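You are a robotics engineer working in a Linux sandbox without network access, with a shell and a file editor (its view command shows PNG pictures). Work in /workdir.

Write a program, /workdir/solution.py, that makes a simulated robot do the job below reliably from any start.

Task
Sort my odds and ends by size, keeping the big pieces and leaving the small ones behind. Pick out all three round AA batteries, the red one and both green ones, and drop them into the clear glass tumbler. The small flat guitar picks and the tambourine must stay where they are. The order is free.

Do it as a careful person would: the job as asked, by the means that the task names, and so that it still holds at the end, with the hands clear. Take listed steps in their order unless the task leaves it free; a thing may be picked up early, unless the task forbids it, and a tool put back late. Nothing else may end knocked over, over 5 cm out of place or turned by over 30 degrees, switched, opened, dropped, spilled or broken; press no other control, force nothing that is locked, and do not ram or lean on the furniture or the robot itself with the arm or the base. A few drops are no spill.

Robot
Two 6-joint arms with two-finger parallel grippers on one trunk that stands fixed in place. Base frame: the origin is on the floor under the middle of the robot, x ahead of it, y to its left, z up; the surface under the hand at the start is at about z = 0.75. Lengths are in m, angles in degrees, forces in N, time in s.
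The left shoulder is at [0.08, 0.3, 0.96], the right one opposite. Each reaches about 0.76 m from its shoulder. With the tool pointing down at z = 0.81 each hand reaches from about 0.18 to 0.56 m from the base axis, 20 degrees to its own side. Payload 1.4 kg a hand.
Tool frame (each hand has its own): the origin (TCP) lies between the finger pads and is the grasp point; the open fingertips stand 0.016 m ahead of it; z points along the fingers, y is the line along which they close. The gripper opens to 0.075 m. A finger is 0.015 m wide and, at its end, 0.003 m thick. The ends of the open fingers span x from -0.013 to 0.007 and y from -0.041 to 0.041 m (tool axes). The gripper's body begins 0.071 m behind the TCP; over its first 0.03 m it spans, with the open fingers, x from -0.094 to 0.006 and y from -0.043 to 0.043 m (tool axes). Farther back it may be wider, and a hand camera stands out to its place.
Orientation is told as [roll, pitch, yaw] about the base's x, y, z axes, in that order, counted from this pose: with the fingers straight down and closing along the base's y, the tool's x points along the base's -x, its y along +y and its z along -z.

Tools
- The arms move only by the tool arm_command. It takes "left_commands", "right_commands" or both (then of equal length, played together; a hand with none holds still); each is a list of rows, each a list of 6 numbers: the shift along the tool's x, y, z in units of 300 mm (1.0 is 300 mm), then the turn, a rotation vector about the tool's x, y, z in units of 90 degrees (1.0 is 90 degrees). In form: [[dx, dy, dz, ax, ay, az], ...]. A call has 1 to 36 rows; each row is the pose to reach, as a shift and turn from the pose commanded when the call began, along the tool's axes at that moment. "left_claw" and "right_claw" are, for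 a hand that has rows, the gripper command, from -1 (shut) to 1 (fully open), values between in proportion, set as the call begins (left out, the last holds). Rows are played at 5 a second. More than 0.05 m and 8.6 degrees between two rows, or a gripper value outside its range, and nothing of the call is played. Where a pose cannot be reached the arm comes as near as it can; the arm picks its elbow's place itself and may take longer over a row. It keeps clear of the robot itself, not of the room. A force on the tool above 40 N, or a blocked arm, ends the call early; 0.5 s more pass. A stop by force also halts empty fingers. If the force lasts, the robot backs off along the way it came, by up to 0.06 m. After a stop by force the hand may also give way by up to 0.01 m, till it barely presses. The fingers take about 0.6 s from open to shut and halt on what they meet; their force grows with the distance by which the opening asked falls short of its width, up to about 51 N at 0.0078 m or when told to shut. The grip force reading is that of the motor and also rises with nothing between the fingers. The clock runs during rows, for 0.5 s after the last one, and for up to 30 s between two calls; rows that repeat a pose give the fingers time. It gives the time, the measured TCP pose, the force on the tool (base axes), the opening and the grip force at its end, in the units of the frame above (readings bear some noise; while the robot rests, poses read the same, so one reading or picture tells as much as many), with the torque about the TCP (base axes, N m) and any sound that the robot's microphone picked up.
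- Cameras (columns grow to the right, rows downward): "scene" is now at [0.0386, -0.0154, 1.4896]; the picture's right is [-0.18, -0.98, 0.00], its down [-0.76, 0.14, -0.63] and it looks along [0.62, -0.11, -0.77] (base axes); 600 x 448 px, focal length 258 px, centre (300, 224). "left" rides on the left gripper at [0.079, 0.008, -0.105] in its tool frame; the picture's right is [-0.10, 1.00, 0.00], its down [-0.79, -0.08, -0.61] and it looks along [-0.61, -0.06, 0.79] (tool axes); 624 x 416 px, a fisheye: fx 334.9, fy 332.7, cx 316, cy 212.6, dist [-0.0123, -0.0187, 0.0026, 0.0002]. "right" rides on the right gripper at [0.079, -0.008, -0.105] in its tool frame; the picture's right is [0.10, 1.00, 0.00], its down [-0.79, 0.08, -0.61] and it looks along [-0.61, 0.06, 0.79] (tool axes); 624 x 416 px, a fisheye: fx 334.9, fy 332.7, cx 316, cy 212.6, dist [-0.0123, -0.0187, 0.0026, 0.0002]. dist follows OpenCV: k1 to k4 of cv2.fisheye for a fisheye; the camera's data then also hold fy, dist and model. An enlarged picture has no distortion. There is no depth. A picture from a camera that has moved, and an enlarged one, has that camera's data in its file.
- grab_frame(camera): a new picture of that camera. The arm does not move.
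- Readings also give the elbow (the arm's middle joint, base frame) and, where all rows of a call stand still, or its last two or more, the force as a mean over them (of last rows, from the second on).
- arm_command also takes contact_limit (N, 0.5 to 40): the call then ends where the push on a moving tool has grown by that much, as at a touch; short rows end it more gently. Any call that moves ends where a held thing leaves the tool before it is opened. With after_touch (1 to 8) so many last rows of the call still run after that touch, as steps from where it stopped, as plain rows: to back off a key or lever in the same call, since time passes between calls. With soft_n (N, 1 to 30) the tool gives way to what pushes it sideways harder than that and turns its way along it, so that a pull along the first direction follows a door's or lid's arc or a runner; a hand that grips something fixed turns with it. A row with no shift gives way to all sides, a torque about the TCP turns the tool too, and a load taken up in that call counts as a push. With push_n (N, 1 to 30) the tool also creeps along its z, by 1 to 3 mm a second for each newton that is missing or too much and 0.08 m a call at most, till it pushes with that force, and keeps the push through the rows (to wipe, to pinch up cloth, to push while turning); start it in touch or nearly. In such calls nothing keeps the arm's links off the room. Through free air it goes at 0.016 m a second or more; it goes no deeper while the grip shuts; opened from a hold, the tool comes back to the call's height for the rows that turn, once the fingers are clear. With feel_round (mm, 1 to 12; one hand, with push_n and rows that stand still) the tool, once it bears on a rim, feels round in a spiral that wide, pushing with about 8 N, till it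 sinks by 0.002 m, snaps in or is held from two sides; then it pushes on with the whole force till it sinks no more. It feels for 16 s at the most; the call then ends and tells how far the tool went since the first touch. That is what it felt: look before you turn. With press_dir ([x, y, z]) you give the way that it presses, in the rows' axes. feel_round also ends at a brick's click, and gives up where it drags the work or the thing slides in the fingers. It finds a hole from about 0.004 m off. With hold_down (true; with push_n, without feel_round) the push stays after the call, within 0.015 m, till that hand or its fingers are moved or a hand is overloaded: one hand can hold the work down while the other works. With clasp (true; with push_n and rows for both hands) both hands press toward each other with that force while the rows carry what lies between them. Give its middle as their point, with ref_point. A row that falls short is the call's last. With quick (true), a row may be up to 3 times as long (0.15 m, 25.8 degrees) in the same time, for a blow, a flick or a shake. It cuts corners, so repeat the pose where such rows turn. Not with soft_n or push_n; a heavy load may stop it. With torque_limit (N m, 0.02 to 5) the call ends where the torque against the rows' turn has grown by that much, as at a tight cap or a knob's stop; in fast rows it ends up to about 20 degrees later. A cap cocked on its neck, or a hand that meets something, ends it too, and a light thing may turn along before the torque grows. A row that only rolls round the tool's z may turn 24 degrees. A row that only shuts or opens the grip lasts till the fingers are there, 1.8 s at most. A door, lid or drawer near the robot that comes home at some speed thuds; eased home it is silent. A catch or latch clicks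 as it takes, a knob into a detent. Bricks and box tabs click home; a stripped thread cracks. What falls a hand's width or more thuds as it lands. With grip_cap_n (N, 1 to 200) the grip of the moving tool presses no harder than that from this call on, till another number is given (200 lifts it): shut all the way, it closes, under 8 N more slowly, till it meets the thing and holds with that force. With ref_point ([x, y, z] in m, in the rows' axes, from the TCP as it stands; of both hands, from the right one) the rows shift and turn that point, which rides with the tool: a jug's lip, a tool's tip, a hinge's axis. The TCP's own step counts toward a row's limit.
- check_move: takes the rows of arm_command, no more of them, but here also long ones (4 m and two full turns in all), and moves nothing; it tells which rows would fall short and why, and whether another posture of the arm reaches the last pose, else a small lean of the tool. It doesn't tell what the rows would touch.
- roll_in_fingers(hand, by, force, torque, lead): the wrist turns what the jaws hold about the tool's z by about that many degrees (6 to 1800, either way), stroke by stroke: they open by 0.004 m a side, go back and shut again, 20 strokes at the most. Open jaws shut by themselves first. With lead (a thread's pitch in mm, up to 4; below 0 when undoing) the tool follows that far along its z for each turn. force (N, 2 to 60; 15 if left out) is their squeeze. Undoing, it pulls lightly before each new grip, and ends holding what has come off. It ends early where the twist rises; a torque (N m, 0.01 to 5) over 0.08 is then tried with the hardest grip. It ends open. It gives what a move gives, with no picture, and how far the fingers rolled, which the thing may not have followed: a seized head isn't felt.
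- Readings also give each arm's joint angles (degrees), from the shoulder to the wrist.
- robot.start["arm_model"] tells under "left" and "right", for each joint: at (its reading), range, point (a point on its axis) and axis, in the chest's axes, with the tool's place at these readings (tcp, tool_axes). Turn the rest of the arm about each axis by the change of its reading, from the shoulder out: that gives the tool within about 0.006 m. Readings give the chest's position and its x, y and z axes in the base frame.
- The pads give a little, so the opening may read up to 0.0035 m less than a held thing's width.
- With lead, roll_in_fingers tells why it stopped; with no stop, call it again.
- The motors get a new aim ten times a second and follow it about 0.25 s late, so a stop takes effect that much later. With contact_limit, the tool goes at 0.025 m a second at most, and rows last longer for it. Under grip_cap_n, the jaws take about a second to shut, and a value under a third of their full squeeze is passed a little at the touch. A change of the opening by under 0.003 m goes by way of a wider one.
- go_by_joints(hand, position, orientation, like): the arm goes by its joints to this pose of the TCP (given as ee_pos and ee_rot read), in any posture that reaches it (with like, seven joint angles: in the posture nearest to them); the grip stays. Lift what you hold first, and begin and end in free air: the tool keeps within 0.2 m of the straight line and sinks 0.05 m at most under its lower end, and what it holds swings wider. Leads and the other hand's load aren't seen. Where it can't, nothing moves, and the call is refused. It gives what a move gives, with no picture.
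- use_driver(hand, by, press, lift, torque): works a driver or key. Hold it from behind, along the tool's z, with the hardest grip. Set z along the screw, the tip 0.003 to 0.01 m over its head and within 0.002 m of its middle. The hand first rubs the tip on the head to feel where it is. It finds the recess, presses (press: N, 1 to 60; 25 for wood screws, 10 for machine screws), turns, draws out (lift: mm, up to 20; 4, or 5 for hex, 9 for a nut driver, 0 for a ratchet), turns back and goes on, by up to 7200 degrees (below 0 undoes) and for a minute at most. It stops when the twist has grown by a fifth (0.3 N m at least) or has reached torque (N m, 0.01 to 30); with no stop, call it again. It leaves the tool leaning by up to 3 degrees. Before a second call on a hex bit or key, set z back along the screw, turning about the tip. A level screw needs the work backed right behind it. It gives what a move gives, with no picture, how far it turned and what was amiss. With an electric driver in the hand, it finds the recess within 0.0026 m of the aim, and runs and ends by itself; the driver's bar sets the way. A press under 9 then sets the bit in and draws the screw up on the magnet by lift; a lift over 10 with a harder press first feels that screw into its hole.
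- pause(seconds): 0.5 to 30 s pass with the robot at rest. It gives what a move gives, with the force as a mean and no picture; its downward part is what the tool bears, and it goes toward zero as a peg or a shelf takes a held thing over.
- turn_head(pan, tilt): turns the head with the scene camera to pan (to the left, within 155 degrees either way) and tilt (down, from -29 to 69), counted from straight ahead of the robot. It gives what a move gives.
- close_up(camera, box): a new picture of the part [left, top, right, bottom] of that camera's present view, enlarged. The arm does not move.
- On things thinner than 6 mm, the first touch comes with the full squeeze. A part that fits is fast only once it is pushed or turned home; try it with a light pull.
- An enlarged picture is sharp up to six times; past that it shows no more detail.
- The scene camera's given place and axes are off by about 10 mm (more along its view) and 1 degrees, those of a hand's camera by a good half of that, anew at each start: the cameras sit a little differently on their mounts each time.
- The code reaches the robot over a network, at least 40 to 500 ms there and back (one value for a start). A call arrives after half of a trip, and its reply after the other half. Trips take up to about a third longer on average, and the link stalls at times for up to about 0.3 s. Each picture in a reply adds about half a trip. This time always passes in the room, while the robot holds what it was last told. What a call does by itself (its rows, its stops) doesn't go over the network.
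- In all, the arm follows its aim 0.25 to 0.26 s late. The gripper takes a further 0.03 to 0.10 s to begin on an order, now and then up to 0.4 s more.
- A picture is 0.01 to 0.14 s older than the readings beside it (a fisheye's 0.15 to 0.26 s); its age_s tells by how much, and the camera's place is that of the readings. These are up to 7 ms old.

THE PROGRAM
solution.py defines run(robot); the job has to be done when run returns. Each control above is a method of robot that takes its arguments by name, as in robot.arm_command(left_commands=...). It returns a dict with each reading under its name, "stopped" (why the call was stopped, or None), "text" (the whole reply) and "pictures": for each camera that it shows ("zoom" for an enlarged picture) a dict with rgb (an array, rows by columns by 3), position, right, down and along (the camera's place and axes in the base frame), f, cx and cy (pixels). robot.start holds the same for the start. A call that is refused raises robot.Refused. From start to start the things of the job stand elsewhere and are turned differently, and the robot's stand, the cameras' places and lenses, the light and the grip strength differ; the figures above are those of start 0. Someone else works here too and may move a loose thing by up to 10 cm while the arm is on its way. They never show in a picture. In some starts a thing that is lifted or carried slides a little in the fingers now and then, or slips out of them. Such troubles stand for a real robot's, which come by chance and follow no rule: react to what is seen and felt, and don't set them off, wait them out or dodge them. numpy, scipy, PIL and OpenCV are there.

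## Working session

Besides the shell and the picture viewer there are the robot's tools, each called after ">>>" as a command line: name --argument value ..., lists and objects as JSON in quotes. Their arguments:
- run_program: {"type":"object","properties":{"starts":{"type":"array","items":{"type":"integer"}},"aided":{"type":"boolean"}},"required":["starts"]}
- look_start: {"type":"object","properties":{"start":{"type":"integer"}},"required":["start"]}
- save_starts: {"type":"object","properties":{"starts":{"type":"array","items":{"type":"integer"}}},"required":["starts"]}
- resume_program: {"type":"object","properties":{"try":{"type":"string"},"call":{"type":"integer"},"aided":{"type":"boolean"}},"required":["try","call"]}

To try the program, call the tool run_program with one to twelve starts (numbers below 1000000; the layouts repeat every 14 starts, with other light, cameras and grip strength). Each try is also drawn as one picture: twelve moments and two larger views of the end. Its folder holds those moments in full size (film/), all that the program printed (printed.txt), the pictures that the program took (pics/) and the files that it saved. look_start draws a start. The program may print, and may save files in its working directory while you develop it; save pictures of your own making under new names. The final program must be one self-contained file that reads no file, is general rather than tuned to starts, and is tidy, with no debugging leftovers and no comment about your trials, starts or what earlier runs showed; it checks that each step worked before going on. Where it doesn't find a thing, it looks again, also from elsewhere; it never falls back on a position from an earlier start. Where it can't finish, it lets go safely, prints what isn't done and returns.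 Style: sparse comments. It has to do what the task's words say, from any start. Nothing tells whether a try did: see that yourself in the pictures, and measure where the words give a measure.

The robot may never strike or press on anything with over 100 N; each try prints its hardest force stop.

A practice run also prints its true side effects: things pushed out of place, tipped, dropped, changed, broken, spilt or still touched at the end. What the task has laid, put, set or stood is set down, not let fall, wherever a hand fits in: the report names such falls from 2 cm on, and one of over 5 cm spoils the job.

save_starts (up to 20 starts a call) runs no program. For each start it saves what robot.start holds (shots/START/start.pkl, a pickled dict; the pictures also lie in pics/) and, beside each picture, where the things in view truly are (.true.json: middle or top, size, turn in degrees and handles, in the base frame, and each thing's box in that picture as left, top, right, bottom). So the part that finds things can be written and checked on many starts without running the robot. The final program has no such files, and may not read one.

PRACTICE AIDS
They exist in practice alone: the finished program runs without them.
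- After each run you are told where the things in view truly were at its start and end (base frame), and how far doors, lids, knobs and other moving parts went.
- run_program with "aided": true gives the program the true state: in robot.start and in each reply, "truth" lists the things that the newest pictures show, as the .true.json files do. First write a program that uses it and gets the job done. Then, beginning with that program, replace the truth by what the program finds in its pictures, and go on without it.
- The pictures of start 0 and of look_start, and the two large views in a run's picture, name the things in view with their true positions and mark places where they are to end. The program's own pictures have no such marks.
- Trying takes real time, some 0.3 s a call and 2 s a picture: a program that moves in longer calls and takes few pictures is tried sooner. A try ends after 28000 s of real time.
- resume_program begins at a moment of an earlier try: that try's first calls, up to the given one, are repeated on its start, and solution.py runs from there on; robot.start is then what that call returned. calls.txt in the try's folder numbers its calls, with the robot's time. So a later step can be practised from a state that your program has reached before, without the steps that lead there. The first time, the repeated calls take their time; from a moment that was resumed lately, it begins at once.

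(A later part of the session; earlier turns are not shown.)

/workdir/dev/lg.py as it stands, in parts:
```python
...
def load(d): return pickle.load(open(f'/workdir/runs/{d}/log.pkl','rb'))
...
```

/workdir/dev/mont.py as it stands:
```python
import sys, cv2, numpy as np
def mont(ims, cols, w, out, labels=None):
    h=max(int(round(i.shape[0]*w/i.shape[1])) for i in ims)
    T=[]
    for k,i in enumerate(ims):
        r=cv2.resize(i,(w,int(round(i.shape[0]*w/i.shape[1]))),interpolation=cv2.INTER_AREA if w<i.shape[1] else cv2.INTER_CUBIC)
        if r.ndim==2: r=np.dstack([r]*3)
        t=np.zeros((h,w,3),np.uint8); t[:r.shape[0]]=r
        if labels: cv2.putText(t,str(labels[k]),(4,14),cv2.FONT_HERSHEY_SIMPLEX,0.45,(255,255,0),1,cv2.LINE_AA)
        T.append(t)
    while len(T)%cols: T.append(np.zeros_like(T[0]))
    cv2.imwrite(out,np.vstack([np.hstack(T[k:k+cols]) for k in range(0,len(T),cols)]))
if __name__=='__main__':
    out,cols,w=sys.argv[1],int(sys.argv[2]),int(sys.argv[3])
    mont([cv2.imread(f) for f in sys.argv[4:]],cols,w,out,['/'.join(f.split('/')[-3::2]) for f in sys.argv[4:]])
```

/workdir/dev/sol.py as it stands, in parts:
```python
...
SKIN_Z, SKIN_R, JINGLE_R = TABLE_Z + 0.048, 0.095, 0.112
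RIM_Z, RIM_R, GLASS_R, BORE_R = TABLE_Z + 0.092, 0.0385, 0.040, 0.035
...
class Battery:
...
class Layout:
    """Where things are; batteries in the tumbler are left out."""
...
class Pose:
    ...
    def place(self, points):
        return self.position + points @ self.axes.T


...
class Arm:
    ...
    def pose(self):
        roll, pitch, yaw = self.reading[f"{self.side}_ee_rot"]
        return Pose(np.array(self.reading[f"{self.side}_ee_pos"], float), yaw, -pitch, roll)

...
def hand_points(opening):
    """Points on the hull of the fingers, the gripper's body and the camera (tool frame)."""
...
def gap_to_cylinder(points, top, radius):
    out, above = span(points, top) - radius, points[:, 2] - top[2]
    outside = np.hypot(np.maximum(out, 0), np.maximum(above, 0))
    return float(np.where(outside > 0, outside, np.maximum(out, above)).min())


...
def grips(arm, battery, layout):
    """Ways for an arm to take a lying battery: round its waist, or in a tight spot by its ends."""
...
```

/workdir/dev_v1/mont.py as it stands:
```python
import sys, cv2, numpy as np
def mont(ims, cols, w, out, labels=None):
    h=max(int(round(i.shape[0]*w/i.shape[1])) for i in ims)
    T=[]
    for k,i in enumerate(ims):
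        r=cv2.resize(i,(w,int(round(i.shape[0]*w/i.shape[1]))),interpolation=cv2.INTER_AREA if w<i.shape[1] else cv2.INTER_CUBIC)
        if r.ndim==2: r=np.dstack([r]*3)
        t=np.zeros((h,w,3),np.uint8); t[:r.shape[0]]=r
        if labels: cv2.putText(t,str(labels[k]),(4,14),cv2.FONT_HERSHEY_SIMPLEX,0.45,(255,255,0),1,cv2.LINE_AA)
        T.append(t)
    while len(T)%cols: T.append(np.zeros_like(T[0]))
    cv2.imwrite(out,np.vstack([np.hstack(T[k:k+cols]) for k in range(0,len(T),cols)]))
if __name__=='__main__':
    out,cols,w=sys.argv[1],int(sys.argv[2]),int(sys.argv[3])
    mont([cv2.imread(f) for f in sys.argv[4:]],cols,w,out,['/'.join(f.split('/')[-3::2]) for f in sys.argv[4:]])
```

```bash
cd /workdir && cat dev/p3_arm.py dev/p4_plan.py
```

```text
# ---------------------------------------------------------------- arms

@dataclass
class Pose:
    position: np.ndarray
    yaw: float
    tilt: float
    roll: float = 0.0

    @property
    def axes(self):
        return tool_axes(self.yaw, self.tilt, self.roll)

    def moved(self, by):
        return replace(self, position=self.position + by)

    def at_height(self, z):
        return replace(self, position=at_height(self.position, z))

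    def place(self, points):
        return self.position + points @ self.axes.T


class Chain:
    """An arm's kinematics, to tell beforehand what it reaches."""

    def __init__(self, model, chest):
        real = np.linalg.norm(model["axis"], axis=1) > 0.5
        self.at = np.radians(model["at"])[real]
        self.limits = np.radians(np.array(model["range"])[real] + [3, -3]).T
        self.points = np.array(model["point"])[real] + chest
        self.axes = unit(np.array(model["axis"])[real])
        self.tcp = np.array(model["tcp"]) + chest
        self.tool = Rotation.from_matrix(np.array(model["tool_axes"]).T).as_matrix()

    def bearing(self, point):
        return yaw_of(point - self.points[0])

    def forward(self, joints):
        turn, shift, axes, points = np.eye(3), np.zeros(3), [], []
        for axis, point, angle in zip(self.axes, self.points, joints - self.at):
            axes.append(turn @ axis)
            points.append(turn @ point + shift)
            step = cv2.Rodrigues(axis * angle)[0]
            shift = shift + turn @ (point - step @ point)
            turn = turn @ step
        tcp = turn @ self.tcp + shift
        return tcp, turn @ self.tool, np.hstack([np.cross(axes, tcp - points), axes]).T

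    def strain(self, pose):
        """0 for an easy pose, 1 for one at the end of the reach, infinite beyond."""
        bearing, goal = self.bearing(pose.position), pose.axes
        twist = max(0.0, (abs(pose.yaw - bearing) - 80) / 35)
        if twist > 1:
            return np.inf
        side = self.axes[0, 2]
        joints = np.radians([side * bearing, 45, 70, 60 - pose.tilt, 90, side * (bearing - pose.yaw)])
        for _ in range(14):
            tcp, axes, jacobian = self.forward(joints)
            error = np.r_[pose.position - tcp, cv2.Rodrigues(goal @ axes.T)[0].ravel()]
            if np.abs(error).max() < 5e-4:
                elbow = np.degrees(joints[2])
                strain = max(twist, (58 - elbow) / 30, (elbow - 125) / 25)
                return strain ** 2 if strain <= 1 else np.inf
            step = np.linalg.solve(jacobian.T @ jacobian + 1e-4 * np.eye(6), jacobian.T @ error)
            joints = np.clip(joints + step * min(1, 0.5 / np.abs(step).max()), *self.limits)
        return np.inf

    def strain_of_lift(self, pose, z):
        """The strain at the pose and straight above it, at that height."""
        strain = self.strain(pose)
        return strain + self.strain(pose.at_height(z)) if np.isfinite(strain) else strain


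class Arm:
    def __init__(self, robot, side):
        self.robot, self.side = robot, side
        self.reading = robot.start
        self.chain = Chain(robot.start["arm_model"][side], robot.start["chest position"])
        out = 1 if side == "left" else -1
        self.rest = Pose(np.array([0.25, 0.45 * out, 1.0]), 0.0, 0.0)
        self.lookouts = [Pose(np.array([x, y * out, 0.97]), yaw * out, tilt)
                         for x, y, yaw, tilt in LOOKOUTS]
        self.aim = self.pose
        self.sinking = False
        self.camera_shift = None
        self.height_error = 0.0
        self.scene_error = np.zeros(3)

    @property
    def pose(self):
        roll, pitch, yaw = self.reading[f"{self.side}_ee_rot"]
        return Pose(np.array(self.reading[f"{self.side}_ee_pos"], float), yaw, -pitch, roll)

    @property
    def opening(self):
        return self.reading[f"{self.side}_gripper_width"]

    @property
    def lag(self):
        """How far the soft joints leave the tool from where it was sent."""
        return self.pose.position - self.aim.position

    def move(self, goal, opening=None, stride=0.03, hold=1, **options):
        """Goes in a straight line, easing in and out; False if the robot ended the move early."""
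        start, axes = self.aim, self.aim.axes
        angles = np.array([start.yaw, start.tilt, start.roll])
        turn = np.array([goal.yaw, goal.tilt, goal.roll]) - angles
        shift = goal.position - start.position
        count = max(np.linalg.norm(shift) / stride, np.linalg.norm(turn) / 6.0, 1)
        count = min(int(np.ceil(count)), 36 - hold)
        t = np.arange(1, count + 1) / count
        rows = []
        for part in 0.35 * t + 0.65 * t * t * (3 - 2 * t):
            twist = Rotation.from_matrix(axes.T @ tool_axes(*(angles + part * turn)))
            rows.append([*map(float, part * shift @ axes / 0.3),
                         *map(float, twist.as_rotvec(degrees=True) / 90)])
        options[f"{self.side}_commands"] = rows + rows[-1:] * hold
        if opening is not None:
            options[f"{self.side}_claw"] = float(np.clip(2 * opening / FULL_OPENING - 1, -1, 1))
        self.reading = self.robot.arm_command(**options)
        self.aim = self.pose if self.reading["stopped"] else goal
        self.sinking = shift[2] < (0.003 if self.sinking else -0.02)
        return not self.reading["stopped"]

    def set_fingers(self, opening, **options):
        self.move(self.aim, opening, hold=4, **options)

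    def lower_to(self, goal, opening=None, **options):
        """Like move, for a way down: allows for the lag that friction causes."""
        lag = self.lag if self.sinking else 0.005 * UP
        return self.move(goal.moved(-np.clip(lag, -0.009, 0.009) * [0.5, 0.5, 1]), opening,
                         **options)

    def touch_down(self, goal):
        """Sinks to about the goal until the fingertips bear lightly; False if they never do."""
        free = np.clip(self.lag[2], 0.0, 0.010)
        self.lower_to(goal.moved(0.003 * UP), stride=0.007, hold=0)
        for _ in range(8):
            if self.lag[2] > free + 0.009:
                return True
            before = self.pose.position[2]
            self.move(self.aim.moved(-0.004 * UP), hold=0)
            if before - self.pose.position[2] < 0.0015 and self.lag[2] > free + 0.002:
                return True
        return False

    def ease_off(self, height):
        """Lifts the fingertips that little off the surface that they bear on."""
        goal = self.pose.position[2] + height
        self.move(self.aim.moved((self.lag[2] + 0.004) * UP), hold=0)
        for _ in range(10):
            if self.pose.position[2] > goal:
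                return
            self.move(self.aim.moved(0.002 * UP), hold=0)

    def rise(self, z=TRAVEL_Z):
        if self.aim.position[2] < z - 0.002:
            self.move(self.aim.at_height(z), stride=0.018, hold=0)

    def park(self):
        if np.linalg.norm(self.aim.position - self.rest.position) > 0.001:
            self.rise()
            self.move(self.rest, stride=0.035, hold=0)
            # Rows are relative; naming the pose outright clears what a stop left of the aim.
            self.reading = self.robot.go_by_joints(
                hand=self.side, position=self.rest.position.tolist(), orientation=[0, 0, 0],
                like=list(self.reading[f"{self.side}_joint angles"]))
            self.aim = self.pose if self.reading["stopped"] else self.rest

    def look(self, box=HAND_BOX):
        picture = self.robot.close_up(camera=self.side, box=box)["pictures"]["zoom"]
        pose = self.pose
        if self.camera_shift is None and self.opening > 0.06:
            self.camera_shift = find_camera_shift(View(picture), pose.position, pose.axes,
                                                  self.opening)
        return View(picture, 0.0 if self.camera_shift is None else pose.axes @ self.camera_shift)


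# ---------------------------------------------------------------- planning

def hand_points(opening):
    """Points on the hull of the fingers, the gripper's body and the camera (tool frame)."""
    points = []
    for depth in (0, 0.005, 0.01, 0.015, 0.02, 0.026, 0.032, 0.04, 0.05, 0.06, 0.072):
        for part, side in itertools.product(np.linspace(0, 1, 5), (-1, 1)):
            x = 0.007 - part * (0.014 + 1.2 * depth)
            points.append([x, side * (opening / 2 + 0.003 + 0.3 * depth), TIP[2] - depth])
            points.append([x, side * opening / 2, TIP[2] - depth])
    body = grid(np.linspace(-0.094, 0.007, 6), np.linspace(-0.055, 0.055, 6), [-0.06, -0.1])
    camera = grid([0.06, 0.1], [-0.025, 0.025], [-0.09, -0.12])
    return np.vstack([points, body.reshape(-1, 3), camera.reshape(-1, 3)])


def gap_to_cylinder(points, top, radius):
    out, above = span(points, top) - radius, points[:, 2] - top[2]
    outside = np.hypot(np.maximum(out, 0), np.maximum(above, 0))
    return float(np.where(outside > 0, outside, np.maximum(out, above)).min())


def crowding(points, layout, but=None):
    """The cost of bringing these points so close to the things on the table."""
    def cost(gap, wish, weight):
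        return weight * max(0.0, 1 - gap / wish) ** 2

    total = cost(gap_to_cylinder(points, layout.glass, GLASS_R), 0.03, 16)
    if layout.tambourine is not None and points[:, 2].min() < SKIN_Z - 0.025:
        total += cost(gap_to_cylinder(points, layout.tambourine, SKIN_R + 0.003), 0.015, 8)
        total += cost(max(gap_to_cylinder(points, layout.tambourine - 0.018 * UP, JINGLE_R), 0),
                      0.012, 3)
    for other in layout.batteries:
        if other is not but:
            gap = np.linalg.norm(points[:, None] - other.axis(), axis=-1).min() - CELL_R
            total += cost(gap, 0.006, 1)
    return total


@dataclass
class Grip:
    """A way to hold a battery; `pose` has the fingertips on the surface that it lies on."""
    arm: Arm
    pose: Pose
    opening: float
    by_ends: bool
    cost: float

    @property
    def width(self):
        return CELL_LENGTH if self.by_ends else 2 * CELL_R

    def is_like(self, other):
        return other.arm is self.arm and abs(other.pose.yaw - self.pose.yaw) < 25

    def holds(self):
        return -0.006 < self.arm.opening - self.width < 0.002


@dataclass
class Load:
    """A battery that was taken; `outline` is in the tool frame."""
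    colour: str
    grip: Grip
    outline: np.ndarray
    dropped_in: bool = False


def grips(arm, battery, layout):
    """Ways for an arm to take a lying battery: round its waist, or in a tight spot by its ends."""
    bearing = arm.chain.bearing(battery.centre)
    for quarter, tilt in itertools.product(range(4), (-20, -10, 0, 7, 14, 21, 28, 35)):
        yaw = bearing + wrap(battery.yaw + 90 * quarter - bearing)
        axes = tool_axes(yaw, tilt)
        drop = min(axes[2] @ TIP, axes[2] @ FINGER_OUTLINE[4])
        centred = Pose(at_height(battery.centre - axes @ PAD, battery.centre[2] - CELL_R - drop),
                       yaw, tilt)
        strain = arm.chain.strain_of_lift(centred, TRAVEL_Z)
        if not np.isfinite(strain):
            continue
        if quarter % 2:
            choices = [(0.0, 0.066, 4.0)]
        else:
            choices = [(ahead, opening, 25 * abs(ahead - 0.006) + 60 * (0.034 - opening))
                       for ahead in (0.006, -0.002, -0.01, 0.012) for opening in (0.034, 0.025)]
        for ahead, opening, cost in choices:
            pose = centred.moved(ahead * heading(yaw))
            cost += strain + (tilt / 22) ** 2
            cost += crowding(pose.place(hand_points(opening)), layout, but=battery)
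            cost += 0.8 * (gap_to_picks(pose, opening, layout.picks) < 0.002)
            yield Grip(arm, pose, opening, quarter % 2 == 1, cost)


def gap_to_picks(pose, opening, picks):
    swept = pose.place(grid([-0.006, 0.006], np.linspace(-1, 1, 7) * (opening / 2 + 0.003),
                            [TIP[2]]).reshape(-1, 3))
    return min((span(swept, pick).min() - PICK_R for pick in picks), default=np.inf)


def cheapest(options):
    return min((o for o in options if o.cost < MAX_COST), key=lambda o: o.cost, default=None)


def hover(pose):
    """The pose to look from before going down to this one."""
    return pose.moved(-0.02 * heading(pose.yaw)).at_height(TRAVEL_Z)


def rim_lookout(rim, yaw, tilt, distance):
    """A pose whose camera sees the whole rim, clear of what the fingers hold."""
    slope = np.radians(77 - tilt)
    camera = rim + distance * (np.sin(slope) * UP - np.cos(slope) * heading(yaw))
    return Pose(camera - tool_axes(yaw, tilt) @ CAMERA, yaw, tilt)


def release_tilt(arm, rim):
    """(cost, tilt) at which an arm best dips its wedge-shaped fingers into the tumbler."""
    yaw = arm.chain.bearing(rim)
    poses = [Pose(rim + 0.005 * heading(yaw), yaw, tilt) for tilt in (24, 30, 36, 42, 46, 50, 54)]
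    return min((arm.chain.strain_of_lift(pose, rim[2] + ABOVE_RIM) + ((pose.tilt - 42) / 14) ** 2,
                pose.tilt) for pose in poses)


def release_pose(rim, yaw, tilt, held):
    """The deepest pose at which fingers and battery (`held`, tool frame) clear the glass."""
    axes = tool_axes(yaw, tilt)
    fingers, cell = hand_points(RELEASE_OPENING) @ axes.T, held @ axes.T
    best = None
    for height in np.arange(0.02, -0.03, -0.002):
        inside = np.vstack([fingers[fingers[:, 2] + height < 0.003], cell])
        if best and rim[2] + height + cell[:, 2].min() < GLASS_FLOOR_Z + 4 * CELL_R:
            break
        shifts = np.arange(-0.02, 0.02, 0.001)[:, None] * heading(yaw)
        extents = span(inside + shifts[:, None], np.zeros(3)).max(1)
        if best and extents.min() > max(BORE_R - 0.009, best[0] + 0.0005):
            break
        best = (best[0] if best else extents.min(), rim + shifts[extents.argmin()] + height * UP)
    return Pose(best[1], yaw, tilt)


def resting_places(load, layout, taker):
    """Poses that lay a held battery on a free part of the skin, handy for the arm `taker`."""
    grip = load.grip
    bearing = grip.arm.chain.bearing(layout.tambourine)
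    steps = np.linspace(-0.054, 0.054, 7)
    for spot in layout.tambourine + grid(steps, steps, [CELL_R]).reshape(-1, 3):
        for yaw in bearing + np.linspace(-80, 80, 9):
            axes = tool_axes(yaw, grip.pose.tilt)
            pose = Pose(spot - axes @ load.outline.mean(0), yaw, grip.pose.tilt)
            axis = Battery(load.colour, spot, yaw + 90 * grip.by_ends).axis()
            if span(axis, layout.tambourine).max() > SKIN_R - 0.02:
                continue
            cost = grip.arm.chain.strain_of_lift(pose, TRAVEL_Z)
            cost += crowding(pose.place(hand_points(grip.opening)), layout)
            for other in layout.picks + [b.axis()[:, None] for b in layout.batteries]:
                cost += 20 * max(0.0, 1 - span(axis, other).min() / 0.05) ** 2
            cost += 5 * span(spot, taker.chain.points[0])
            cost += (wrap(yaw + 90 * grip.by_ends - taker.chain.bearing(spot), 180) / 60) ** 2
            yield replace(grip, pose=pose, cost=cost)
```

```bash
cd /workdir && cat dev/p5_job.py; cat dev/build.sh dev/fault.sh
```

```text
# ---------------------------------------------------------------- the job

class Job:
    def __init__(self, robot):
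        self.robot = robot
        self.arms = [Arm(robot, "right"), Arm(robot, "left")]
        self.overview = None
        self.layout = Layout()
        self.wanted = Counter(WANTED)
        self.fallen_in = Counter()
        self.in_glass = {}
        self.load = None
        self.misses = []

    def park(self):
        for arm in self.arms:
            arm.park()

    def scene_view(self, xs, ys):
        """An enlarged scene picture of that part of the table."""
        if self.overview is None:
            self.robot.turn_head(pan=0, tilt=62)
            self.overview = View(self.robot.grab_frame(camera="scene")["pictures"]["scene"])
        pixels = self.overview.project(grid(xs, ys, [TABLE_Z + 0.02]).reshape(-1, 3))
        pixels = np.clip(pixels, 0, self.overview.rgb.shape[1::-1])
        box = [int(v) for v in (*pixels.min(0), *pixels.max(0))]
        return View(self.robot.close_up(camera="scene", box=box)["pictures"]["zoom"])

    def looks(self):
        """Sets of views: the table's middle, then closer and wider, then from the hands."""
        yield [self.scene_view((0.19, 0.64), ys) for ys in ((-0.36, 0.14), (-0.06, 0.44))]
        yield [self.scene_view((x, x + 0.32), (y, y + 0.36))
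               for x in (0.12, 0.38) for y in (-0.52, -0.29, -0.07, 0.16)]
        for arm in self.arms:
            for pose in arm.lookouts:
                if np.isfinite(arm.chain.strain(pose)) and arm.move(pose, FULL_OPENING):
                    yield [arm.look().corrected(arm.scene_error + arm.height_error * UP)]
            arm.park()

    def survey(self):
        """Looks until it has the tumbler and a battery to take; gives that and the grip."""
        self.park()
        self.layout, counted = Layout(), False
        for views in self.looks():
            self.layout.add(views)
            if self.layout.glass is None:
                continue
            if not counted:
                self.take_stock()
                counted = True
            choice = self.choose()
            if choice or not self.wanted:
                self.park()
                return choice
        return None

    def take_stock(self):
        """Ticks off the battery last carried, if it shows in the tumbler."""
        glass, load = self.layout.glass, self.load
        shown = colours_in_glass(self.scene_view(*(glass[:2, None] + [-0.1, 0.1])), glass)
        if load:
            colour = load.colour
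            gone = sum(b.colour == colour for b in self.layout.batteries) < self.wanted[colour]
            if load.dropped_in and (gone or shown[colour] > MIN_AREA):
                self.wanted -= Counter([colour])
            elif gone and shown[colour] > self.in_glass[colour] + MIN_AREA:
                self.fallen_in[colour] += 1
        self.wanted |= Counter(b.colour for b in self.layout.batteries if b.on_skin)
        self.in_glass, self.load = shown, None

    def times_missed(self, battery, grip):
        return sum(grip.is_like(old) and span(place, battery.centre) < 0.015
                   for old, place in self.misses)

    def choose(self):
        """The battery that is easiest to take and the grip for it, or None."""
        layout, options = self.layout, []
        astray = self.wanted - Counter(b.colour for b in layout.batteries if b.on_skin)
        batteries = [b for b in layout.batteries if b.on_skin or astray[b.colour]]
        for arm in self.arms:
            onward = min(release_tilt(arm, layout.glass + arm.scene_error)[0], RELAY_COST)
            for battery in batteries:
                for grip in grips(arm, battery, layout):
                    misses = self.times_missed(battery, grip)
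                    if grip.cost < MAX_COST and misses < MAX_MISSES:
                        options.append((grip.cost + onward + MISS_COST * misses, (battery, grip)))
        return min(options, key=lambda option: option[0], default=(0, None))[1]

    def spot(self, view, battery, reach):
        """The battery as the hand sees it lie (or None), and the small things around it."""
        seen = Layout(batteries=find_batteries(view, battery.centre[2] - CELL_R),
                      picks=find_picks(view) if battery.on_skin else [])
        near = [b for b in seen.batteries
                if b.colour == battery.colour and span(b.centre, battery.centre) < reach]
        return min(near, key=battery.unlikeness, default=None), seen

    def follow(self, arm, battery):
        """The battery measured anew from closer by; None if it no longer lies as it did."""
        view = arm.look().corrected(arm.height_error * UP)
        found = self.spot(view, battery, 0.03)[0]
        if found is None:
            return battery if shows_colour_of(view, battery) else None
        return found if battery.unlikeness(found) < 0.027 else None

    def size_up(self, battery, grip):
        """From above the battery: it and its surroundings in the arm's own readings, or None."""
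        arm, layout = grip.arm, self.layout
        if not arm.move(hover(grip.pose), FULL_OPENING):
            return None
        view = arm.look()
        expected = replace(battery, centre=battery.centre + arm.scene_error)
        found, local = self.spot(view.corrected(arm.height_error * UP), expected, 0.07)
        if found is None or arm.camera_shift is None:
            return None
        offset = found.centre - battery.centre
        gaps = [span(old + offset, new) for old in layout.picks for new in local.picks]
        if min(gaps, default=0) > 0.02 and not self.times_missed(battery, grip):
            return None
        local.glass = layout.glass + offset
        if layout.tambourine is not None:
            local.tambourine = layout.tambourine + offset
        if not battery.on_skin and span(battery.centre, layout.glass) < 0.055:
            local.glass = self.sight_rim(arm, view, local.glass, 0.045, 0.015)
            if local.glass is None or span(found.centre, local.glass) < BORE_R:
                return None
            local.glass[2] = RIM_Z
        arm.scene_error = offset
        return found, local

    def pick_up(self, battery, rough):
        """Takes the battery about as the grip `rough` has it; gives the load, or None."""
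        arm = rough.arm
        sized = self.size_up(battery, rough)
        if sized is None:
            return None
        planned, local = sized
        grip = cheapest(filter(rough.is_like, grips(arm, planned, local)))
        if grip is None:
            return None

        def pose_for(now):
            turn = wrap(now.yaw - planned.yaw, 180)
            lever = Rotation.from_euler("z", turn, degrees=True).apply(
                grip.pose.position - planned.centre)
            return replace(grip.pose, position=now.centre + lever + arm.height_error * UP,
                           yaw=grip.pose.yaw + turn)

        found = planned
        for _ in range(3):
            if not arm.lower_to(pose_for(found).moved(0.035 * UP), grip.opening, stride=0.015):
                return None
            found = self.follow(arm, found)
            if found is None or not arm.touch_down(pose_for(found)):
                return None
            error = arm.pose.position[2] - grip.pose.position[2]
            if abs(error) > 0.03:
                return None
            arm.height_error = error
            found = self.follow(arm, found)
            if found is None:
                return None
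            along, across = np.abs(heading(grip.pose.yaw + np.array([0, 90]))
                                   @ (pose_for(found).position - arm.pose.position))
            if (along < (0.004 if grip.by_ends else 0.009)
                    and across < (grip.opening - grip.width) / 2):
                if gap_to_picks(arm.pose, grip.opening, local.picks) < 0.002:
                    arm.ease_off(0.002)
                arm.set_fingers(0.0, grip_cap_n=GRIP_FORCE)
                if grip.holds():
                    pose = arm.pose
                    outline = (found.outline() + error * UP - pose.position) @ pose.axes
                    return Load(found.colour, grip, outline - [0, outline[:, 1].mean(), 0])
                arm.set_fingers(grip.opening)
            arm.rise(arm.pose.position[2] + 0.06)
        return None

    def sight_rim(self, arm, view, guess, reach, slack):
        """The rim's middle in the arm's own readings, or None; if faint, only within `slack`."""
        rim = find_rim_near(view, guess, reach)
        if rim is None:
            return None
        # The glass stands upright, so its seeming lean is the error in the hand's read turn.
        tcp = arm.pose.position
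        centre = tcp + Rotation.from_rotvec([*rim.lean, 0]).inv().apply(rim.centre - tcp)
        return centre if rim.share > SURE_RIM or span(centre, guess) < slack else None

    def approach_glass(self, grip, guess):
        """Carries the battery up to the tumbler; gives its rim as the hand sees it, or None."""
        arm = grip.arm
        yaw, tilt = arm.chain.bearing(guess), min(release_tilt(arm, guess)[1], 46)
        for distance in (0.19, 0.3):
            pose = rim_lookout(guess, yaw, tilt, distance)
            if not np.isfinite(arm.chain.strain(pose)):
                continue
            if not (arm.move(pose, stride=0.025) and grip.holds()):
                return None
            view = arm.look()
            for reach, slack in ((0.045, 0.0), (0.135, 0.03)):
                rim = self.sight_rim(arm, view, guess, reach, slack)
                if rim is not None:
                    return rim
        return None

    def drop_in(self, load, rim):
        """Lowers the battery into the tumbler and lets go; False if it didn't come to that."""
        arm, holds = load.grip.arm, load.grip.holds
        yaw, tilt = arm.chain.bearing(rim), release_tilt(arm, rim)[1]
        goal = release_pose(rim, yaw, tilt, load.outline)
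        # From straight above, a battery that has slid in the fingers still clears the rim.
        if not (arm.move(goal.at_height(rim[2] + ABOVE_RIM), stride=0.02, hold=0) and holds()):
            return False
        for tolerance in (0.005, 0.006, 0.007, 0.009):
            rise = max(rim[2] + 0.012 - goal.place(load.outline)[:, 2].min(),
                       rim[2] + 0.06 - goal.place(CAMERA)[2])
            if not (arm.lower_to(goal.moved(rise * UP), stride=0.012) and holds()):
                return False
            rim = self.sight_rim(arm, arm.look(), rim, 0.021, 0.008)
            if rim is None:
                return False
            goal = release_pose(rim, yaw, tilt, load.outline)
            if span(goal.position, arm.pose.position) < tolerance:
                break
        else:
            return False
        # Below this height the camera has the rim edge-on.
        rise = max(0.0, rim[2] + 0.044 - goal.place(CAMERA)[2])
        if not (arm.lower_to(goal.moved(rise * UP), stride=0.008) and holds()
                and within(rim, self.sight_rim(arm, arm.look(), rim, 0.009, 0.008), 0.008)
                and arm.lower_to(goal, stride=0.008, hold=0) and holds()
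                and span(goal.position, arm.pose.position) < 0.009 and arm.lag[2] < 0.02):
            return False
        arm.set_fingers(RELEASE_OPENING)
        arm.rise(rim[2] + ABOVE_RIM)
        return True

    def deliver(self, load):
        """Brings the load into the tumbler, following it if it is moved; True once it is in."""
        arm = load.grip.arm
        rim = self.layout.glass + arm.scene_error + arm.height_error * UP
        arm.rise()
        for _ in range(4):
            if not load.grip.holds() or not np.isfinite(release_tilt(arm, rim)[0]):
                return False
            rim = self.approach_glass(load.grip, rim)
            if rim is None:
                return False
            self.layout.glass = at_height(rim - arm.scene_error, RIM_Z)
            if np.isfinite(release_tilt(arm, rim)[0]) and self.drop_in(load, rim):
                return True
            arm.rise(rim[2] + ABOVE_RIM)
        return False

    def set_down(self, load):
        """Lays the battery on the tambourine again, or else where it was taken from."""
        grip, layout = load.grip, self.layout
        arm, pose = grip.arm, grip.pose
        if layout.tambourine is not None:
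            taker = min(self.arms, key=lambda a: release_tilt(a, layout.glass)[0])
            place = cheapest(resting_places(load, layout, taker))
            if place:
                pose = place.pose.moved(arm.scene_error)
        pose = pose.moved(arm.height_error * UP)
        arm.rise()
        for _ in range(2):
            if not grip.holds() or arm.move(pose.at_height(TRAVEL_Z), stride=0.025):
                break
        if grip.holds():
            arm.lower_to(pose.moved(0.03 * UP), stride=0.015)
        if grip.holds() and not arm.touch_down(pose):
            arm.touch_down(arm.pose.moved(-0.005 * UP))
        arm.set_fingers(grip.opening)
        arm.rise()

    def holding(self):
        return self.load is not None and self.load.grip.holds()

    def fetch(self, battery, grip):
        load = self.load = self.pick_up(battery, grip)
        if load and not load.grip.by_ends:
            load.dropped_in = self.deliver(load)
        if load is None or self.holding():
            self.misses.append((grip, battery.centre))
        if self.holding():
            self.layout.batteries = [b for b in self.layout.batteries if b is not battery]
            self.set_down(load)

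    def work(self):
        choice = self.survey()
        for _ in range(MAX_ROUNDS):
            if choice is None:
                break
            self.fetch(*choice)
            choice = self.survey()

    def report(self):
        missing = self.wanted - self.fallen_in
        if not missing:
            return "All three batteries are in the tumbler."
        left = " and ".join(f"{count} {colour}" for colour, count in missing.items())
        reason = "; the tumbler was not found" if self.layout.glass is None else ""
        return f"Not done: of the batteries, {left} not seen in the tumbler{reason}."


def run(robot):
    job = Job(robot)
    try:
        job.work()
    except robot.Refused as refusal:
        print(f"The robot refused a call: {refusal}")
        with contextlib.suppress(robot.Refused):
            if job.holding():
                job.set_down(job.load)
            job.park()
    print(job.report())
cd /workdir; cat dev/p1_head.py dev/p2_see.py dev/p3_arm.py dev/p4_plan.py dev/p5_job.py > dev/sol.py
if [ "$1" = clean ]; then cp dev/sol.py solution.py; else cat dev/sol.py $1 dev/harness.py > solution.py; fi
cd /workdir; python - "$1" <<'PY'
import sys
open('/tmp/extra.py','w').write(open('dev/faults.py').read().replace('PLAN_HERE',sys.argv[1]))
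PY
sh dev/build.sh /tmp/extra.py
```

```bash
cd /workdir && cat dev/harness.py dev/faults.py dev/lg.py dev/tr.py dev/sumrun.py dev/ed.py; ls; ls tries* | head -50
```

```text
# ==== development harness
import pickle, time, traceback
np.set_printoptions(precision=4, suppress=True, linewidth=250)
_T = open('trace.txt', 'w')
def _p(*a): print(*a, file=_T, flush=True)
def _f(v):
    if isinstance(v, np.ndarray): return str(np.round(v*1000,1).tolist()) if v.size <= 3 else f'arr{np.round(v.mean(0)*1000,1).tolist()}'
    if isinstance(v, Battery): return f'{v.colour[0]}{_f(v.centre)}@{v.yaw:.0f}'
    if isinstance(v, Pose): return f'{_f(v.position)}y{v.yaw:.0f}t{v.tilt:.0f}'
    if isinstance(v, Grip): return f'Grip({v.arm.side} {_f(v.pose)} o{v.opening} c{v.cost:.2f})'
    if isinstance(v, Layout): return f'Layout(t{_f(v.tambourine)} g{_f(v.glass)} {_f(v.batteries)} picks {len(v.picks)})'.replace('tNone gNone ','')
    if isinstance(v, dict): return str({k: round(x) for k, x in v.items()})
    if isinstance(v, Rim): return f'Rim({v.share:.2f} {_f(v.centre)} {np.degrees(v.lean).round(1)})'
    if isinstance(v, (list, tuple)): return '[' + ' '.join(map(_f, v)) + ']'
    if isinstance(v, float): return f'{v:.3f}'
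    if type(v).__name__=='Load': return f'Load({_f(v.grip)} {_f(v.outline)})'
    return str(v)[:60]
class _Spy:
    def __init__(s, robot):
        s.r = robot; s.start = robot.start; s.Refused = robot.Refused; s.log = [('start', {}, robot.start)]; s.known = []; s.events=[]; s.last=robot.start
        s.note(robot.start, 0, None)
    def note(s, r, n, side):
        out = ''
        for t in r.get('truth') or []:
            if t['name'] not in ('aa battery', 'tumbler', 'tambourine', 'guitar pick'): continue
            c = np.array(t['centre'])
            if side and t['name'] == 'aa battery' and np.linalg.norm(c - s.last[side+'_ee_pos']) < 0.05 and s.last[side+'_grip_force'] > 5 and s.last[side+'_gripper_width']>0.005:
                a = s.last[side+'_ee_rot']; R = tool_axes(a[2], -a[1], a[0])
                out += f" HELD{_f(c)} tool{np.round((c - s.last[side+'_ee_pos']) @ R*1000).tolist()} h{t['foot_top_z']}"
            elif not any(k[0] == t['name'] and np.linalg.norm(k[1] - c) < (0.0035 if t['name']=='aa battery' else 0.0018) for k in s.known):
                s.known.append((t['name'], c)); out += f" NEW {t['name']}{_f(c)}@{t['yaw']}"
        if n == 0: _p(out)
        return out
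    def __getattr__(s, name):
        def call(**k):
            r = getattr(s.r, name)(**k)
            s.log.append((name, k, r)); n = len(s.log) - 1
            if 'time' in r: s.last = r
            side = 'left' if 'left_commands' in k else 'right' if 'right_commands' in k else k.get('hand')
            if side and 'time' in r:
                extra = [l for l in r['text'].split('\n') if not l.startswith(('time', 'left_', 'right_', 'chest', 'head', 'left joints allow', 'right joints allow'))]
                _p(f"  {n} {r['time']} {side[0]} {_f(np.array(r[side+'_ee_pos']))} {r[side+'_ee_rot']} Fz{r[side+'_force'][2]} w{r[side+'_gripper_width']}" + s.note(r, n, side), r['stopped'] or '', extra or '')
                if r['stopped'] or extra: s.events.append((n, r['stopped'], extra))
            else: _p(f"  {n} {name} {k.get('camera','')}" + s.note(r, n, k.get('camera') if k.get('camera') in ('left','right') else None))
            return r
        return call
def _trace(owner, name):
    fn = getattr(owner, name, None) if not isinstance(owner, dict) else owner.get(name)
    if fn is None: return
    def w(*a, **k):
        t = time.process_time(); r = fn(*a, **k); _p(f'{name} -> {_f(r)} ({time.process_time()-t:.1f}s)'); return r
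    if isinstance(owner, dict): owner[name] = w
    else: setattr(owner, name, w)
for _n in ('survey', 'follow', 'pick_up', 'sight_rim', 'drop_in', 'set_down', 'deliver', 'size_up'): _trace(Job, _n)
_trace(Arm, 'touch_down'); _trace(Arm, 'ease_off')
_add = Layout.add
def _add2(s, views): t = time.process_time(); _add(s, views); _p('add ->', _f(s), f'({time.process_time()-t:.1f}s)')
Layout.add = _add2
for _n in ('find_camera_shift', 'find_rim_near', 'release_pose', 'colours_in_glass'): _trace(globals(), _n)
_run = run
def run(robot):
    spy = _Spy(robot)
    try: _run(spy)
    except Exception: traceback.print_exc(file=_T); print(traceback.format_exc()[-600:])
    finally:
        pickle.dump(spy.log, open('log.pkl', 'wb')); print('events', str(spy.events)[:300])


# ==== development: injected faults, chosen by layout
_GL = [(378,143),(398,195),(413,95),(407,94),(383,181),(437,104),(414,184),(340,253),(324,199),(368,144),(454,112),(395,240),(452,152),(393,167)]
_PLAN = PLAN_HERE
def _drop(arm):
    _move(arm, arm.aim, 0.024, hold=1); _move(arm, arm.aim, 0.0, hold=4)
_move = Arm.move
def _install(job):
    g = [t['centre'] for t in job.robot.start['truth'] if t['name']=='tumbler'][0]
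    k = int(np.argmin([np.hypot(g[0]*1000-a, g[1]*1000-b) for a,b in _GL]))
    plan = _PLAN.get(k, {}); print('fault', plan)
    G = globals()
    if 'slip' in plan:
        slips = list(plan['slip']); st = {'n': None}
        dl = Job.deliver
        def deliver(s, load):
            st['n'] = 0; st['s'] = slips.pop(0) if slips else None
            r = dl(s, load); st['n'] = None; return r
        Job.deliver = deliver
        def move(arm, goal, *a, **kw):
            if st['n'] is not None and st['s'] is not None:
                if st['n'] == int(st['s']):
                    f = st['s'] % 1; A = arm.aim; st['s'] = None
                    _move(arm, Pose(A.position*(1-f)+goal.position*f, A.yaw*(1-f)+goal.yaw*f, A.tilt*(1-f)+goal.tilt*f))
                    _p('INJECT drop'); _drop(arm); arm.aim = arm.pose; return False
                st['n'] += 1
            return _move(arm, goal, *a, **kw)
        Arm.move = move
    if 'relay' in plan:
        rt = G['release_tilt']; on = {'v': False}; ap = Job.approach_glass
        def approach(s, *a):
            r = ap(s, *a); on['v'] = True; return r
        Job.approach_glass = approach
        G['release_tilt'] = lambda arm, rim: (np.inf, 42) if on['v'] and arm.side == 'right' else rt(arm, rim)
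    if 'ends' in plan:
        gr = G['grips']; on = {'v': True}; sd = Job.set_down
        def set_down(s, *a):
            on['v'] = False; return sd(s, *a)
        Job.set_down = set_down
        G['grips'] = lambda *a: (x for x in gr(*a) if x.by_ends or not on['v'])
    if 'glass' in plan:
        offs = list(plan['glass']); dl2 = Job.deliver
        def deliver2(s, load):
            if offs: s.layout.glass = s.layout.glass + np.array([*offs.pop(0), 0])
            return dl2(s, load)
        Job.deliver = deliver2
    if 'blind' in plan:
        sv = Job.scene_view
        def scene_view(s, *a):
            v = sv(s, *a); v.rgb[:] = 60; return v
        Job.scene_view = scene_view
    if 'ease' in plan:
        G['gap_to_picks'] = lambda *a: 0.0
_work = Job.work
def _work2(s): _install(s); _work(s)
Job.work = _work2
import pickle, sys, numpy as np, cv2, glob
sys.path.insert(0,'/workdir/dev')
from mont import mont
def load(d): return pickle.load(open(f'/workdir/runs/{d}/log.pkl','rb'))
def pic(e): return list(e[2]['pictures'].values())[0]
def bgr(e): return np.ascontiguousarray(np.asarray(pic(e)['rgb'],np.uint8)[...,::-1])
def calls(d, pat):
    """numbers of the last picture before each trace line that starts with pat"""
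    out=[]; last=None
    for l in open(f'/workdir/runs/{d}/trace.txt'):
        w=l.split()
        if len(w)>1 and w[1] in('close_up','grab_frame'): last=int(w[0])
        if l.startswith(pat): out.append(last)
    return out
import sys,re
d=sys.argv[1]; R=[tuple(map(int,a.split('-'))) for a in sys.argv[2:]]; last=0
for l in list(open(f'/workdir/runs/{d}/trace.txt'))[1:]:
    w=l.split()
    if w and w[0].isdigit(): last=int(w[0])
    if any(a<=last<=b for a,b in R):
        if len(w)>1 and w[1]=='close_up' and 'NEW' not in l: continue
        l=re.sub(r'(?<![\w.])(-?\d{2,})\.\d\b',r'\1',l); l=re.sub(r' \(\d+\.\ds\)| tool\[.*?\]','',l); l=l.replace(', ',',')
        print(l.strip()[:190])
import sys,glob,re
for d in sorted(glob.glob(f'/workdir/runs/{sys.argv[1]}_*'),key=lambda s:int(s.split('start')[1])):
    out=[];last=0
    for l in list(open(d+'/trace.txt'))[1:]:
        w=l.split()
        if w and w[0].isdigit(): last=int(w[0])
        if re.search(r'-> \[?(None|False)',l) and not l.startswith(('survey','find_rim','set_down','ease_off')): out.append(f'{last}:{w[0]}!')
        if l.startswith(('set_down','ease_off','Traceback')): out.append(f'{last}:{w[0]}')
        for m in re.finditer(r'NEW ([a-z ]+)\[([-\d.]+), ([-\d.]+), ([-\d.]+)\]',l):
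            if not ('w0.02' in l or 'w0.019' in l) : out.append(f'{last}:{m[1].split()[-1]}({m[2][:-2]},{m[3][:-2]},{m[4][:-2]})')
    print(d.split('_')[-1],last,' '.join(out))
def sub(path, old, new, count=1):
    path='/workdir/dev/'+path
    s=open(path).read(); assert s.count(old)>=1,(path,old); open(path,'w').write(s.replace(old,new,count))
dev
dev_v1
pics
runs
shots
solution.py
start0ls: cannot access 'tries*': No such file or directory
```

```bash
cd /workdir && sh dev/build.sh && grep -n "^add\|^survey" runs/008_start6/trace.txt | tail -22 | cut -c1-260; cat > /tmp/t1.py <<'EOF'
import sys; sys.path.insert(0,'/workdir/dev')
from sol import *
import sol
from lg import load
L=load('008_start6')
class R: start=L[0][2]
arms=[Arm(R,'right'),Arm(R,'left')]
b=Battery('red',np.array([.427,.104,.7571]),-112)
lay=Layout(tambourine=np.array([.425,-.05,.798]),glass=np.array([.414,.184,.842]),batteries=[b])
for a in arms:
    gs=sorted(grips(a,b,lay),key=lambda g:g.cost)[:4]
    for g in gs:
        P=g.pose.place(hand_points(g.opening))
        print(a.side,round(g.cost,1),g.pose,g.opening,g.by_ends,round(gap_to_cylinder(P,lay.glass,GLASS_R),4),round(gap_to_cylinder(P,lay.tambourine,SKIN_R),4))
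EOF
python /tmp/t1.py
```

```text
11:add -> Layout(t[406.0, -50.0, 798.0] g[394.6, 179.1, 842.0] [r[450.2, -9.7, 805.1]@-89 g[377.4, -95.0, 805.1]@-89 g[361.2, -10.9, 805.1]@-90] picks 2) (1.2s)
14:survey -> [g[377.4, -95.0, 805.1]@-89 Grip(right [377.3, -91.0, 814.0]y91t0 o0.034 c0.00)] (1.6s)
40:add -> Layout(t[406.0, -50.0, 798.0] g[394.6, 179.1, 842.0] [r[452.1, -9.4, 805.1]@-90 g[411.6, -27.7, 805.1]@-83] picks 1) (1.5s)
43:survey -> [g[411.6, -27.7, 805.1]@-83 Grip(right [411.1, -23.7, 814.0]y97t0 o0.034 c0.01)] (1.7s)
83:add -> Layout(t[406.0, -50.0, 798.0] g[394.7, 179.3, 842.0] [r[452.1, -9.1, 805.1]@-90] picks 2) (1.2s)
86:survey -> [r[452.1, -9.1, 805.1]@-90 Grip(right [452.1, -7.3, 815.0]y90t14 o0.034 c0.50)] (1.3s)
111:add -> Layout(t[406.0, -50.0, 798.0] g[394.7, 179.4, 842.0] [r[411.3, 101.2, 757.1]@68] picks 2) (1.2s)
122:add -> Layout(t[406.0, -50.0, 798.0] g[394.7, 179.4, 842.0] [r[411.3, 101.2, 757.1]@68 g[206.3, 257.8, 757.1]@26] picks 2) (1.5s)
123:survey -> [g[206.3, 257.8, 757.1]@26 Grip(left [211.3, 260.3, 766.1]y26t-10 o0.034 c1.06)] (3.3s)
163:add -> Layout(t[406.0, -50.0, 798.0] g[394.8, 179.3, 842.0] [r[411.3, 101.2, 757.1]@67] picks 2) (1.2s)
174:add -> Layout(t[406.0, -50.0, 798.0] g[394.8, 179.3, 842.0] [r[411.3, 101.2, 757.1]@67] picks 2) (1.6s)
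177:add -> Layout(t[406.0, -50.0, 798.0] g[394.8, 179.3, 842.0] [r[411.3, 101.2, 757.1]@67] picks 2) (0.2s)
180:add -> Layout(t[406.0, -50.0, 798.0] g[394.8, 179.3, 842.0] [r[411.3, 101.2, 757.1]@67] picks 2) (0.4s)
183:add -> Layout(t[406.0, -50.0, 798.0] g[394.8, 179.3, 842.0] [r[411.3, 101.2, 757.1]@67] picks 2) (0.0s)
186:add -> Layout(t[406.0, -50.0, 798.0] g[394.8, 179.3, 842.0] [r[411.3, 101.2, 757.1]@67] picks 2) (0.3s)
191:add -> Layout(t[406.0, -50.0, 798.0] g[394.8, 179.3, 842.0] [r[411.3, 101.2, 757.1]@67] picks 2) (0.5s)
194:add -> Layout(t[406.0, -50.0, 798.0] g[394.8, 179.3, 842.0] [r[411.3, 101.2, 757.1]@67] picks 2) (0.3s)
197:add -> Layout(t[406.0, -50.0, 798.0] g[394.8, 179.3, 842.0] [r[411.3, 101.2, 757.1]@67] picks 2) (0.3s)
200:add -> Layout(t[406.0, -50.0, 798.0] g[394.8, 179.3, 842.0] [r[411.3, 101.2, 757.1]@67] picks 2) (0.5s)
203:survey -> None (7.2s)
right 24.7 Pose(position=array([0.42100961, 0.08917327, 0.76694399]), yaw=68.0, tilt=28, roll=0.0) 0.034 False 0.0009 0.0015
right 25.1 Pose(position=array([0.42100961, 0.08917327, 0.76694399]), yaw=68.0, tilt=28, roll=0.0) 0.025 False 0.0009 0.0015
right 25.5 Pose(position=array([0.42134626, 0.0900065 , 0.76708749]), yaw=68.0, tilt=21, roll=0.0) 0.034 False -0.0055 0.0148
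right 25.7 Pose(position=array([0.42134626, 0.0900065 , 0.76708749]), yaw=68.0, tilt=21, roll=0.0) 0.025 False -0.0055 0.0155
left 15.1 Pose(position=array([0.43190057, 0.11612934, 0.76661195]), yaw=-112.0, tilt=7, roll=0.0) 0.025 False 0.0027 0.0108
left 15.2 Pose(position=array([0.43190057, 0.11612934, 0.76661195]), yaw=-112.0, tilt=7, roll=0.0) 0.034 False 0.0025 0.0106
left 15.3 Pose(position=array([0.43149528, 0.11512621, 0.766     ]), yaw=-112.0, tilt=0, roll=0.0) 0.034 False 0.0103 0.002
left 15.4 Pose(position=array([0.43149528, 0.11512621, 0.766     ]), yaw=-112.0, tilt=0, roll=0.0) 0.025 False 0.0105 0.002
```

```bash
cd /workdir && grep -h "reach\|body" runs/00[78]_*/trace.txt | cut -c1-420 | awk 'NR<=14'; python - <<'EOF'
import sys; sys.path.insert(0,'/workdir/dev')
from lg import load
L=load('008_start9')
for i,e in enumerate(L):
    if 'body' in e[2].get('text',''):
        print(i,e[0],list(e[2].keys())); print(e[2]['text']); break
EOF
```

```text
  93 137.4 l [388.3, -205.0, 883.6] [1.0, -35.8, -91.9] Fz0.9 w0.0337  ["left hand out of reach, approached as far as the arm can: row 2 (row 2: the arm can't take that pose from this posture; short by 0.011 m and 0.0 degrees)"]
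  123 182.1 l [364.2, -148.6, 899.4] [0.5, -21.3, -92.3] Fz1.1 w0.0132 HELD[365.0, -141.0, 885.0] tool[12.0, 0.0, 11.0] h[0.874, 0.895]  ["left hand out of reach, approached as far as the arm can: row 6 (row 6: the arm can't take that pose from this posture; short by 0.007 m and 0.0 degrees)"]
  73 105.4 r [202.2, 107.9, 858.3] [0.4, -7.6, 49.5] Fz1.5 w0.0339  ["right hand out of reach, approached as far as the arm can: row 4 (row 4: the arm would meet the robot's body; short by 0.003 m and 0.0 degrees)"]
  77 113.2 r [243.4, -368.8, 1034.8] [-0.5, -1.4, 8.4] Fz-1.4 w0.0339  ['right hand out of reach, approached as far as the arm can: row 14 (row 14: joint 4 at its end (1 is at the shoulder); short by 0.031 m and 3.0 degrees)']
  91 136.5 l [200.6, 95.7, 862.3] [-0.3, -6.8, 49.9] Fz2.2 w0.0341  ["left hand out of reach, approached as far as the arm can: row 4 (row 4: the arm would meet the robot's body; short by 0.018 m and 0.0 degrees)"]
  95 143.6 l [245.9, 382.5, 1036.6] [0.5, -1.5, 8.6] Fz-4.1 w0.0341  ['left hand out of reach, approached as far as the arm can: row 9 (row 9: joint 4 at its end (1 is at the shoulder); short by 0.02 m and 3.0 degrees)']
  102 153.1 r [202.4, 107.5, 862.4] [0.3, -7.6, 49.5] Fz1.2 w0.0405  ["right hand out of reach, approached as far as the arm can: row 4 (row 4: the arm would meet the robot's body; short by 0.007 m and 0.0 degrees)"]
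  106 160.6 r [244.6, -356.7, 1035.3] [-0.4, -1.3, 9.3] Fz-2.1 w0.0345  ['right hand out of reach, approached as far as the arm can: row 13 (row 13: joint 4 at its end (1 is at the shoulder); short by 0.01 m and 1.0 degrees)']
  113 170.8 l [210.9, 109.1, 860.5] [0.4, -0.3, -130.3] Fz1.5 w0.0338  ["left hand out of reach, approached as far as the arm can: row 4 (row 4: the arm would meet the robot's body; short by 0.017 m and 0.0 degrees)"]
  115 172.5 l [210.0, 108.5, 841.7] [0.3, -0.2, -130.3] Fz1.9 w0.0338  ["left hand out of reach, approached as far as the arm can: row 4 (row 4: the arm would meet the robot's body; short by 0.006 m and 0.0 degrees)"]
  117 177.7 l [237.3, 275.0, 1023.6] [-0.1, 0.3, -69.5] Fz-1.5 w0.0338  ['left hand out of reach, approached as far as the arm can: row 11 (row 11: joint 4 at its end (1 is at the shoulder); short by 0.011 m and 4.0 degrees)']
  124 186.3 l [200.6, 97.4, 861.1] [-0.4, -6.8, 49.5] Fz2.2 w0.0342  ["left hand out of reach, approached as far as the arm can: row 4 (row 4: the arm would meet the robot's body; short by 0.015 m and 0.0 degrees)"]
  128 193.3 l [238.0, 370.7, 1036.3] [0.4, -1.6, 11.0] Fz-2.7 w0.0342  ['left hand out of reach, approached as far as the arm can: row 9 (row 9: joint 4 at its end (1 is at the shoulder); short by 0.031 m and 5.0 degrees)']
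  135 203.0 r [202.5, 107.2, 857.6] [0.2, -7.2, 49.5] Fz-0.2 w0.0345  ["right hand out of reach, approached as far as the arm can: row 5 (row 5: the arm would meet the robot's body; short by 0.021 m and 0.0 degrees)"]
73 arm_command ['stopped', 'text', 'time', 'left_ee_pos', 'left_ee_rot', 'left_force', 'left_wrist_torque', 'left_gripper_width', 'left_grip_force', 'left_joint angles', 'left_elbow', 'right_ee_pos', 'right_ee_rot', 'right_force', 'right_wrist_torque', 'right_gripper_width', 'right_grip_force', 'right_joint angles', 'right_elbow', 'right hand out of reach, approached as far as the arm can', "right joints allow a turn about the tool's z of", 'chest position', 'chest axes', 'head pan, tilt', 'truth', 'pictures']
time: 105.4
left_ee_pos: [0.2487, 0.4497, 1.0005]
left_ee_rot: [0.2, 0.1, 0.1]
left_force: [-0.8, 0.8, 0.6]
left_wrist_torque: [0.02, 0.07, 0.03]
left_gripper_width: 0.075
left_grip_force: 0.0
left_joint angles: [-32.6, 1.0, 0.0, 98.9, 80.0, 90.2, -32.5]
left_elbow: [0.0782, 0.3139, 1.2241]
right_ee_pos: [0.2022, 0.1079, 0.8583]
right_ee_rot: [0.4, -7.6, 49.5]
right_force: [3.1, 5.5, 1.5]
right_wrist_torque: [-0.09, 0.05, -0.06]
right_gripper_width: 0.0339
right_grip_force: 0.1
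right_joint angles: [69.6, 41.9, 0.0, 74.3, 56.6, 92.3, 20.0]
right_elbow: [0.1278, -0.1151, 1.1552]
right hand out of reach, approached as far as the arm can: row 4 (row 4: the arm would meet the robot's body; short by 0.003 m and 0.0 degrees)
right joints allow a turn about the tool's z of: [100.0, -140.0]
chest position: [0.0, 0.0001, 0.9601]
chest axes: [[1.0, 0.0, 0.0], [0.0, 1.0, 0.0], [0.0, 0.0, 1.0]]
head pan, tilt: [0.1, 62.1]
```

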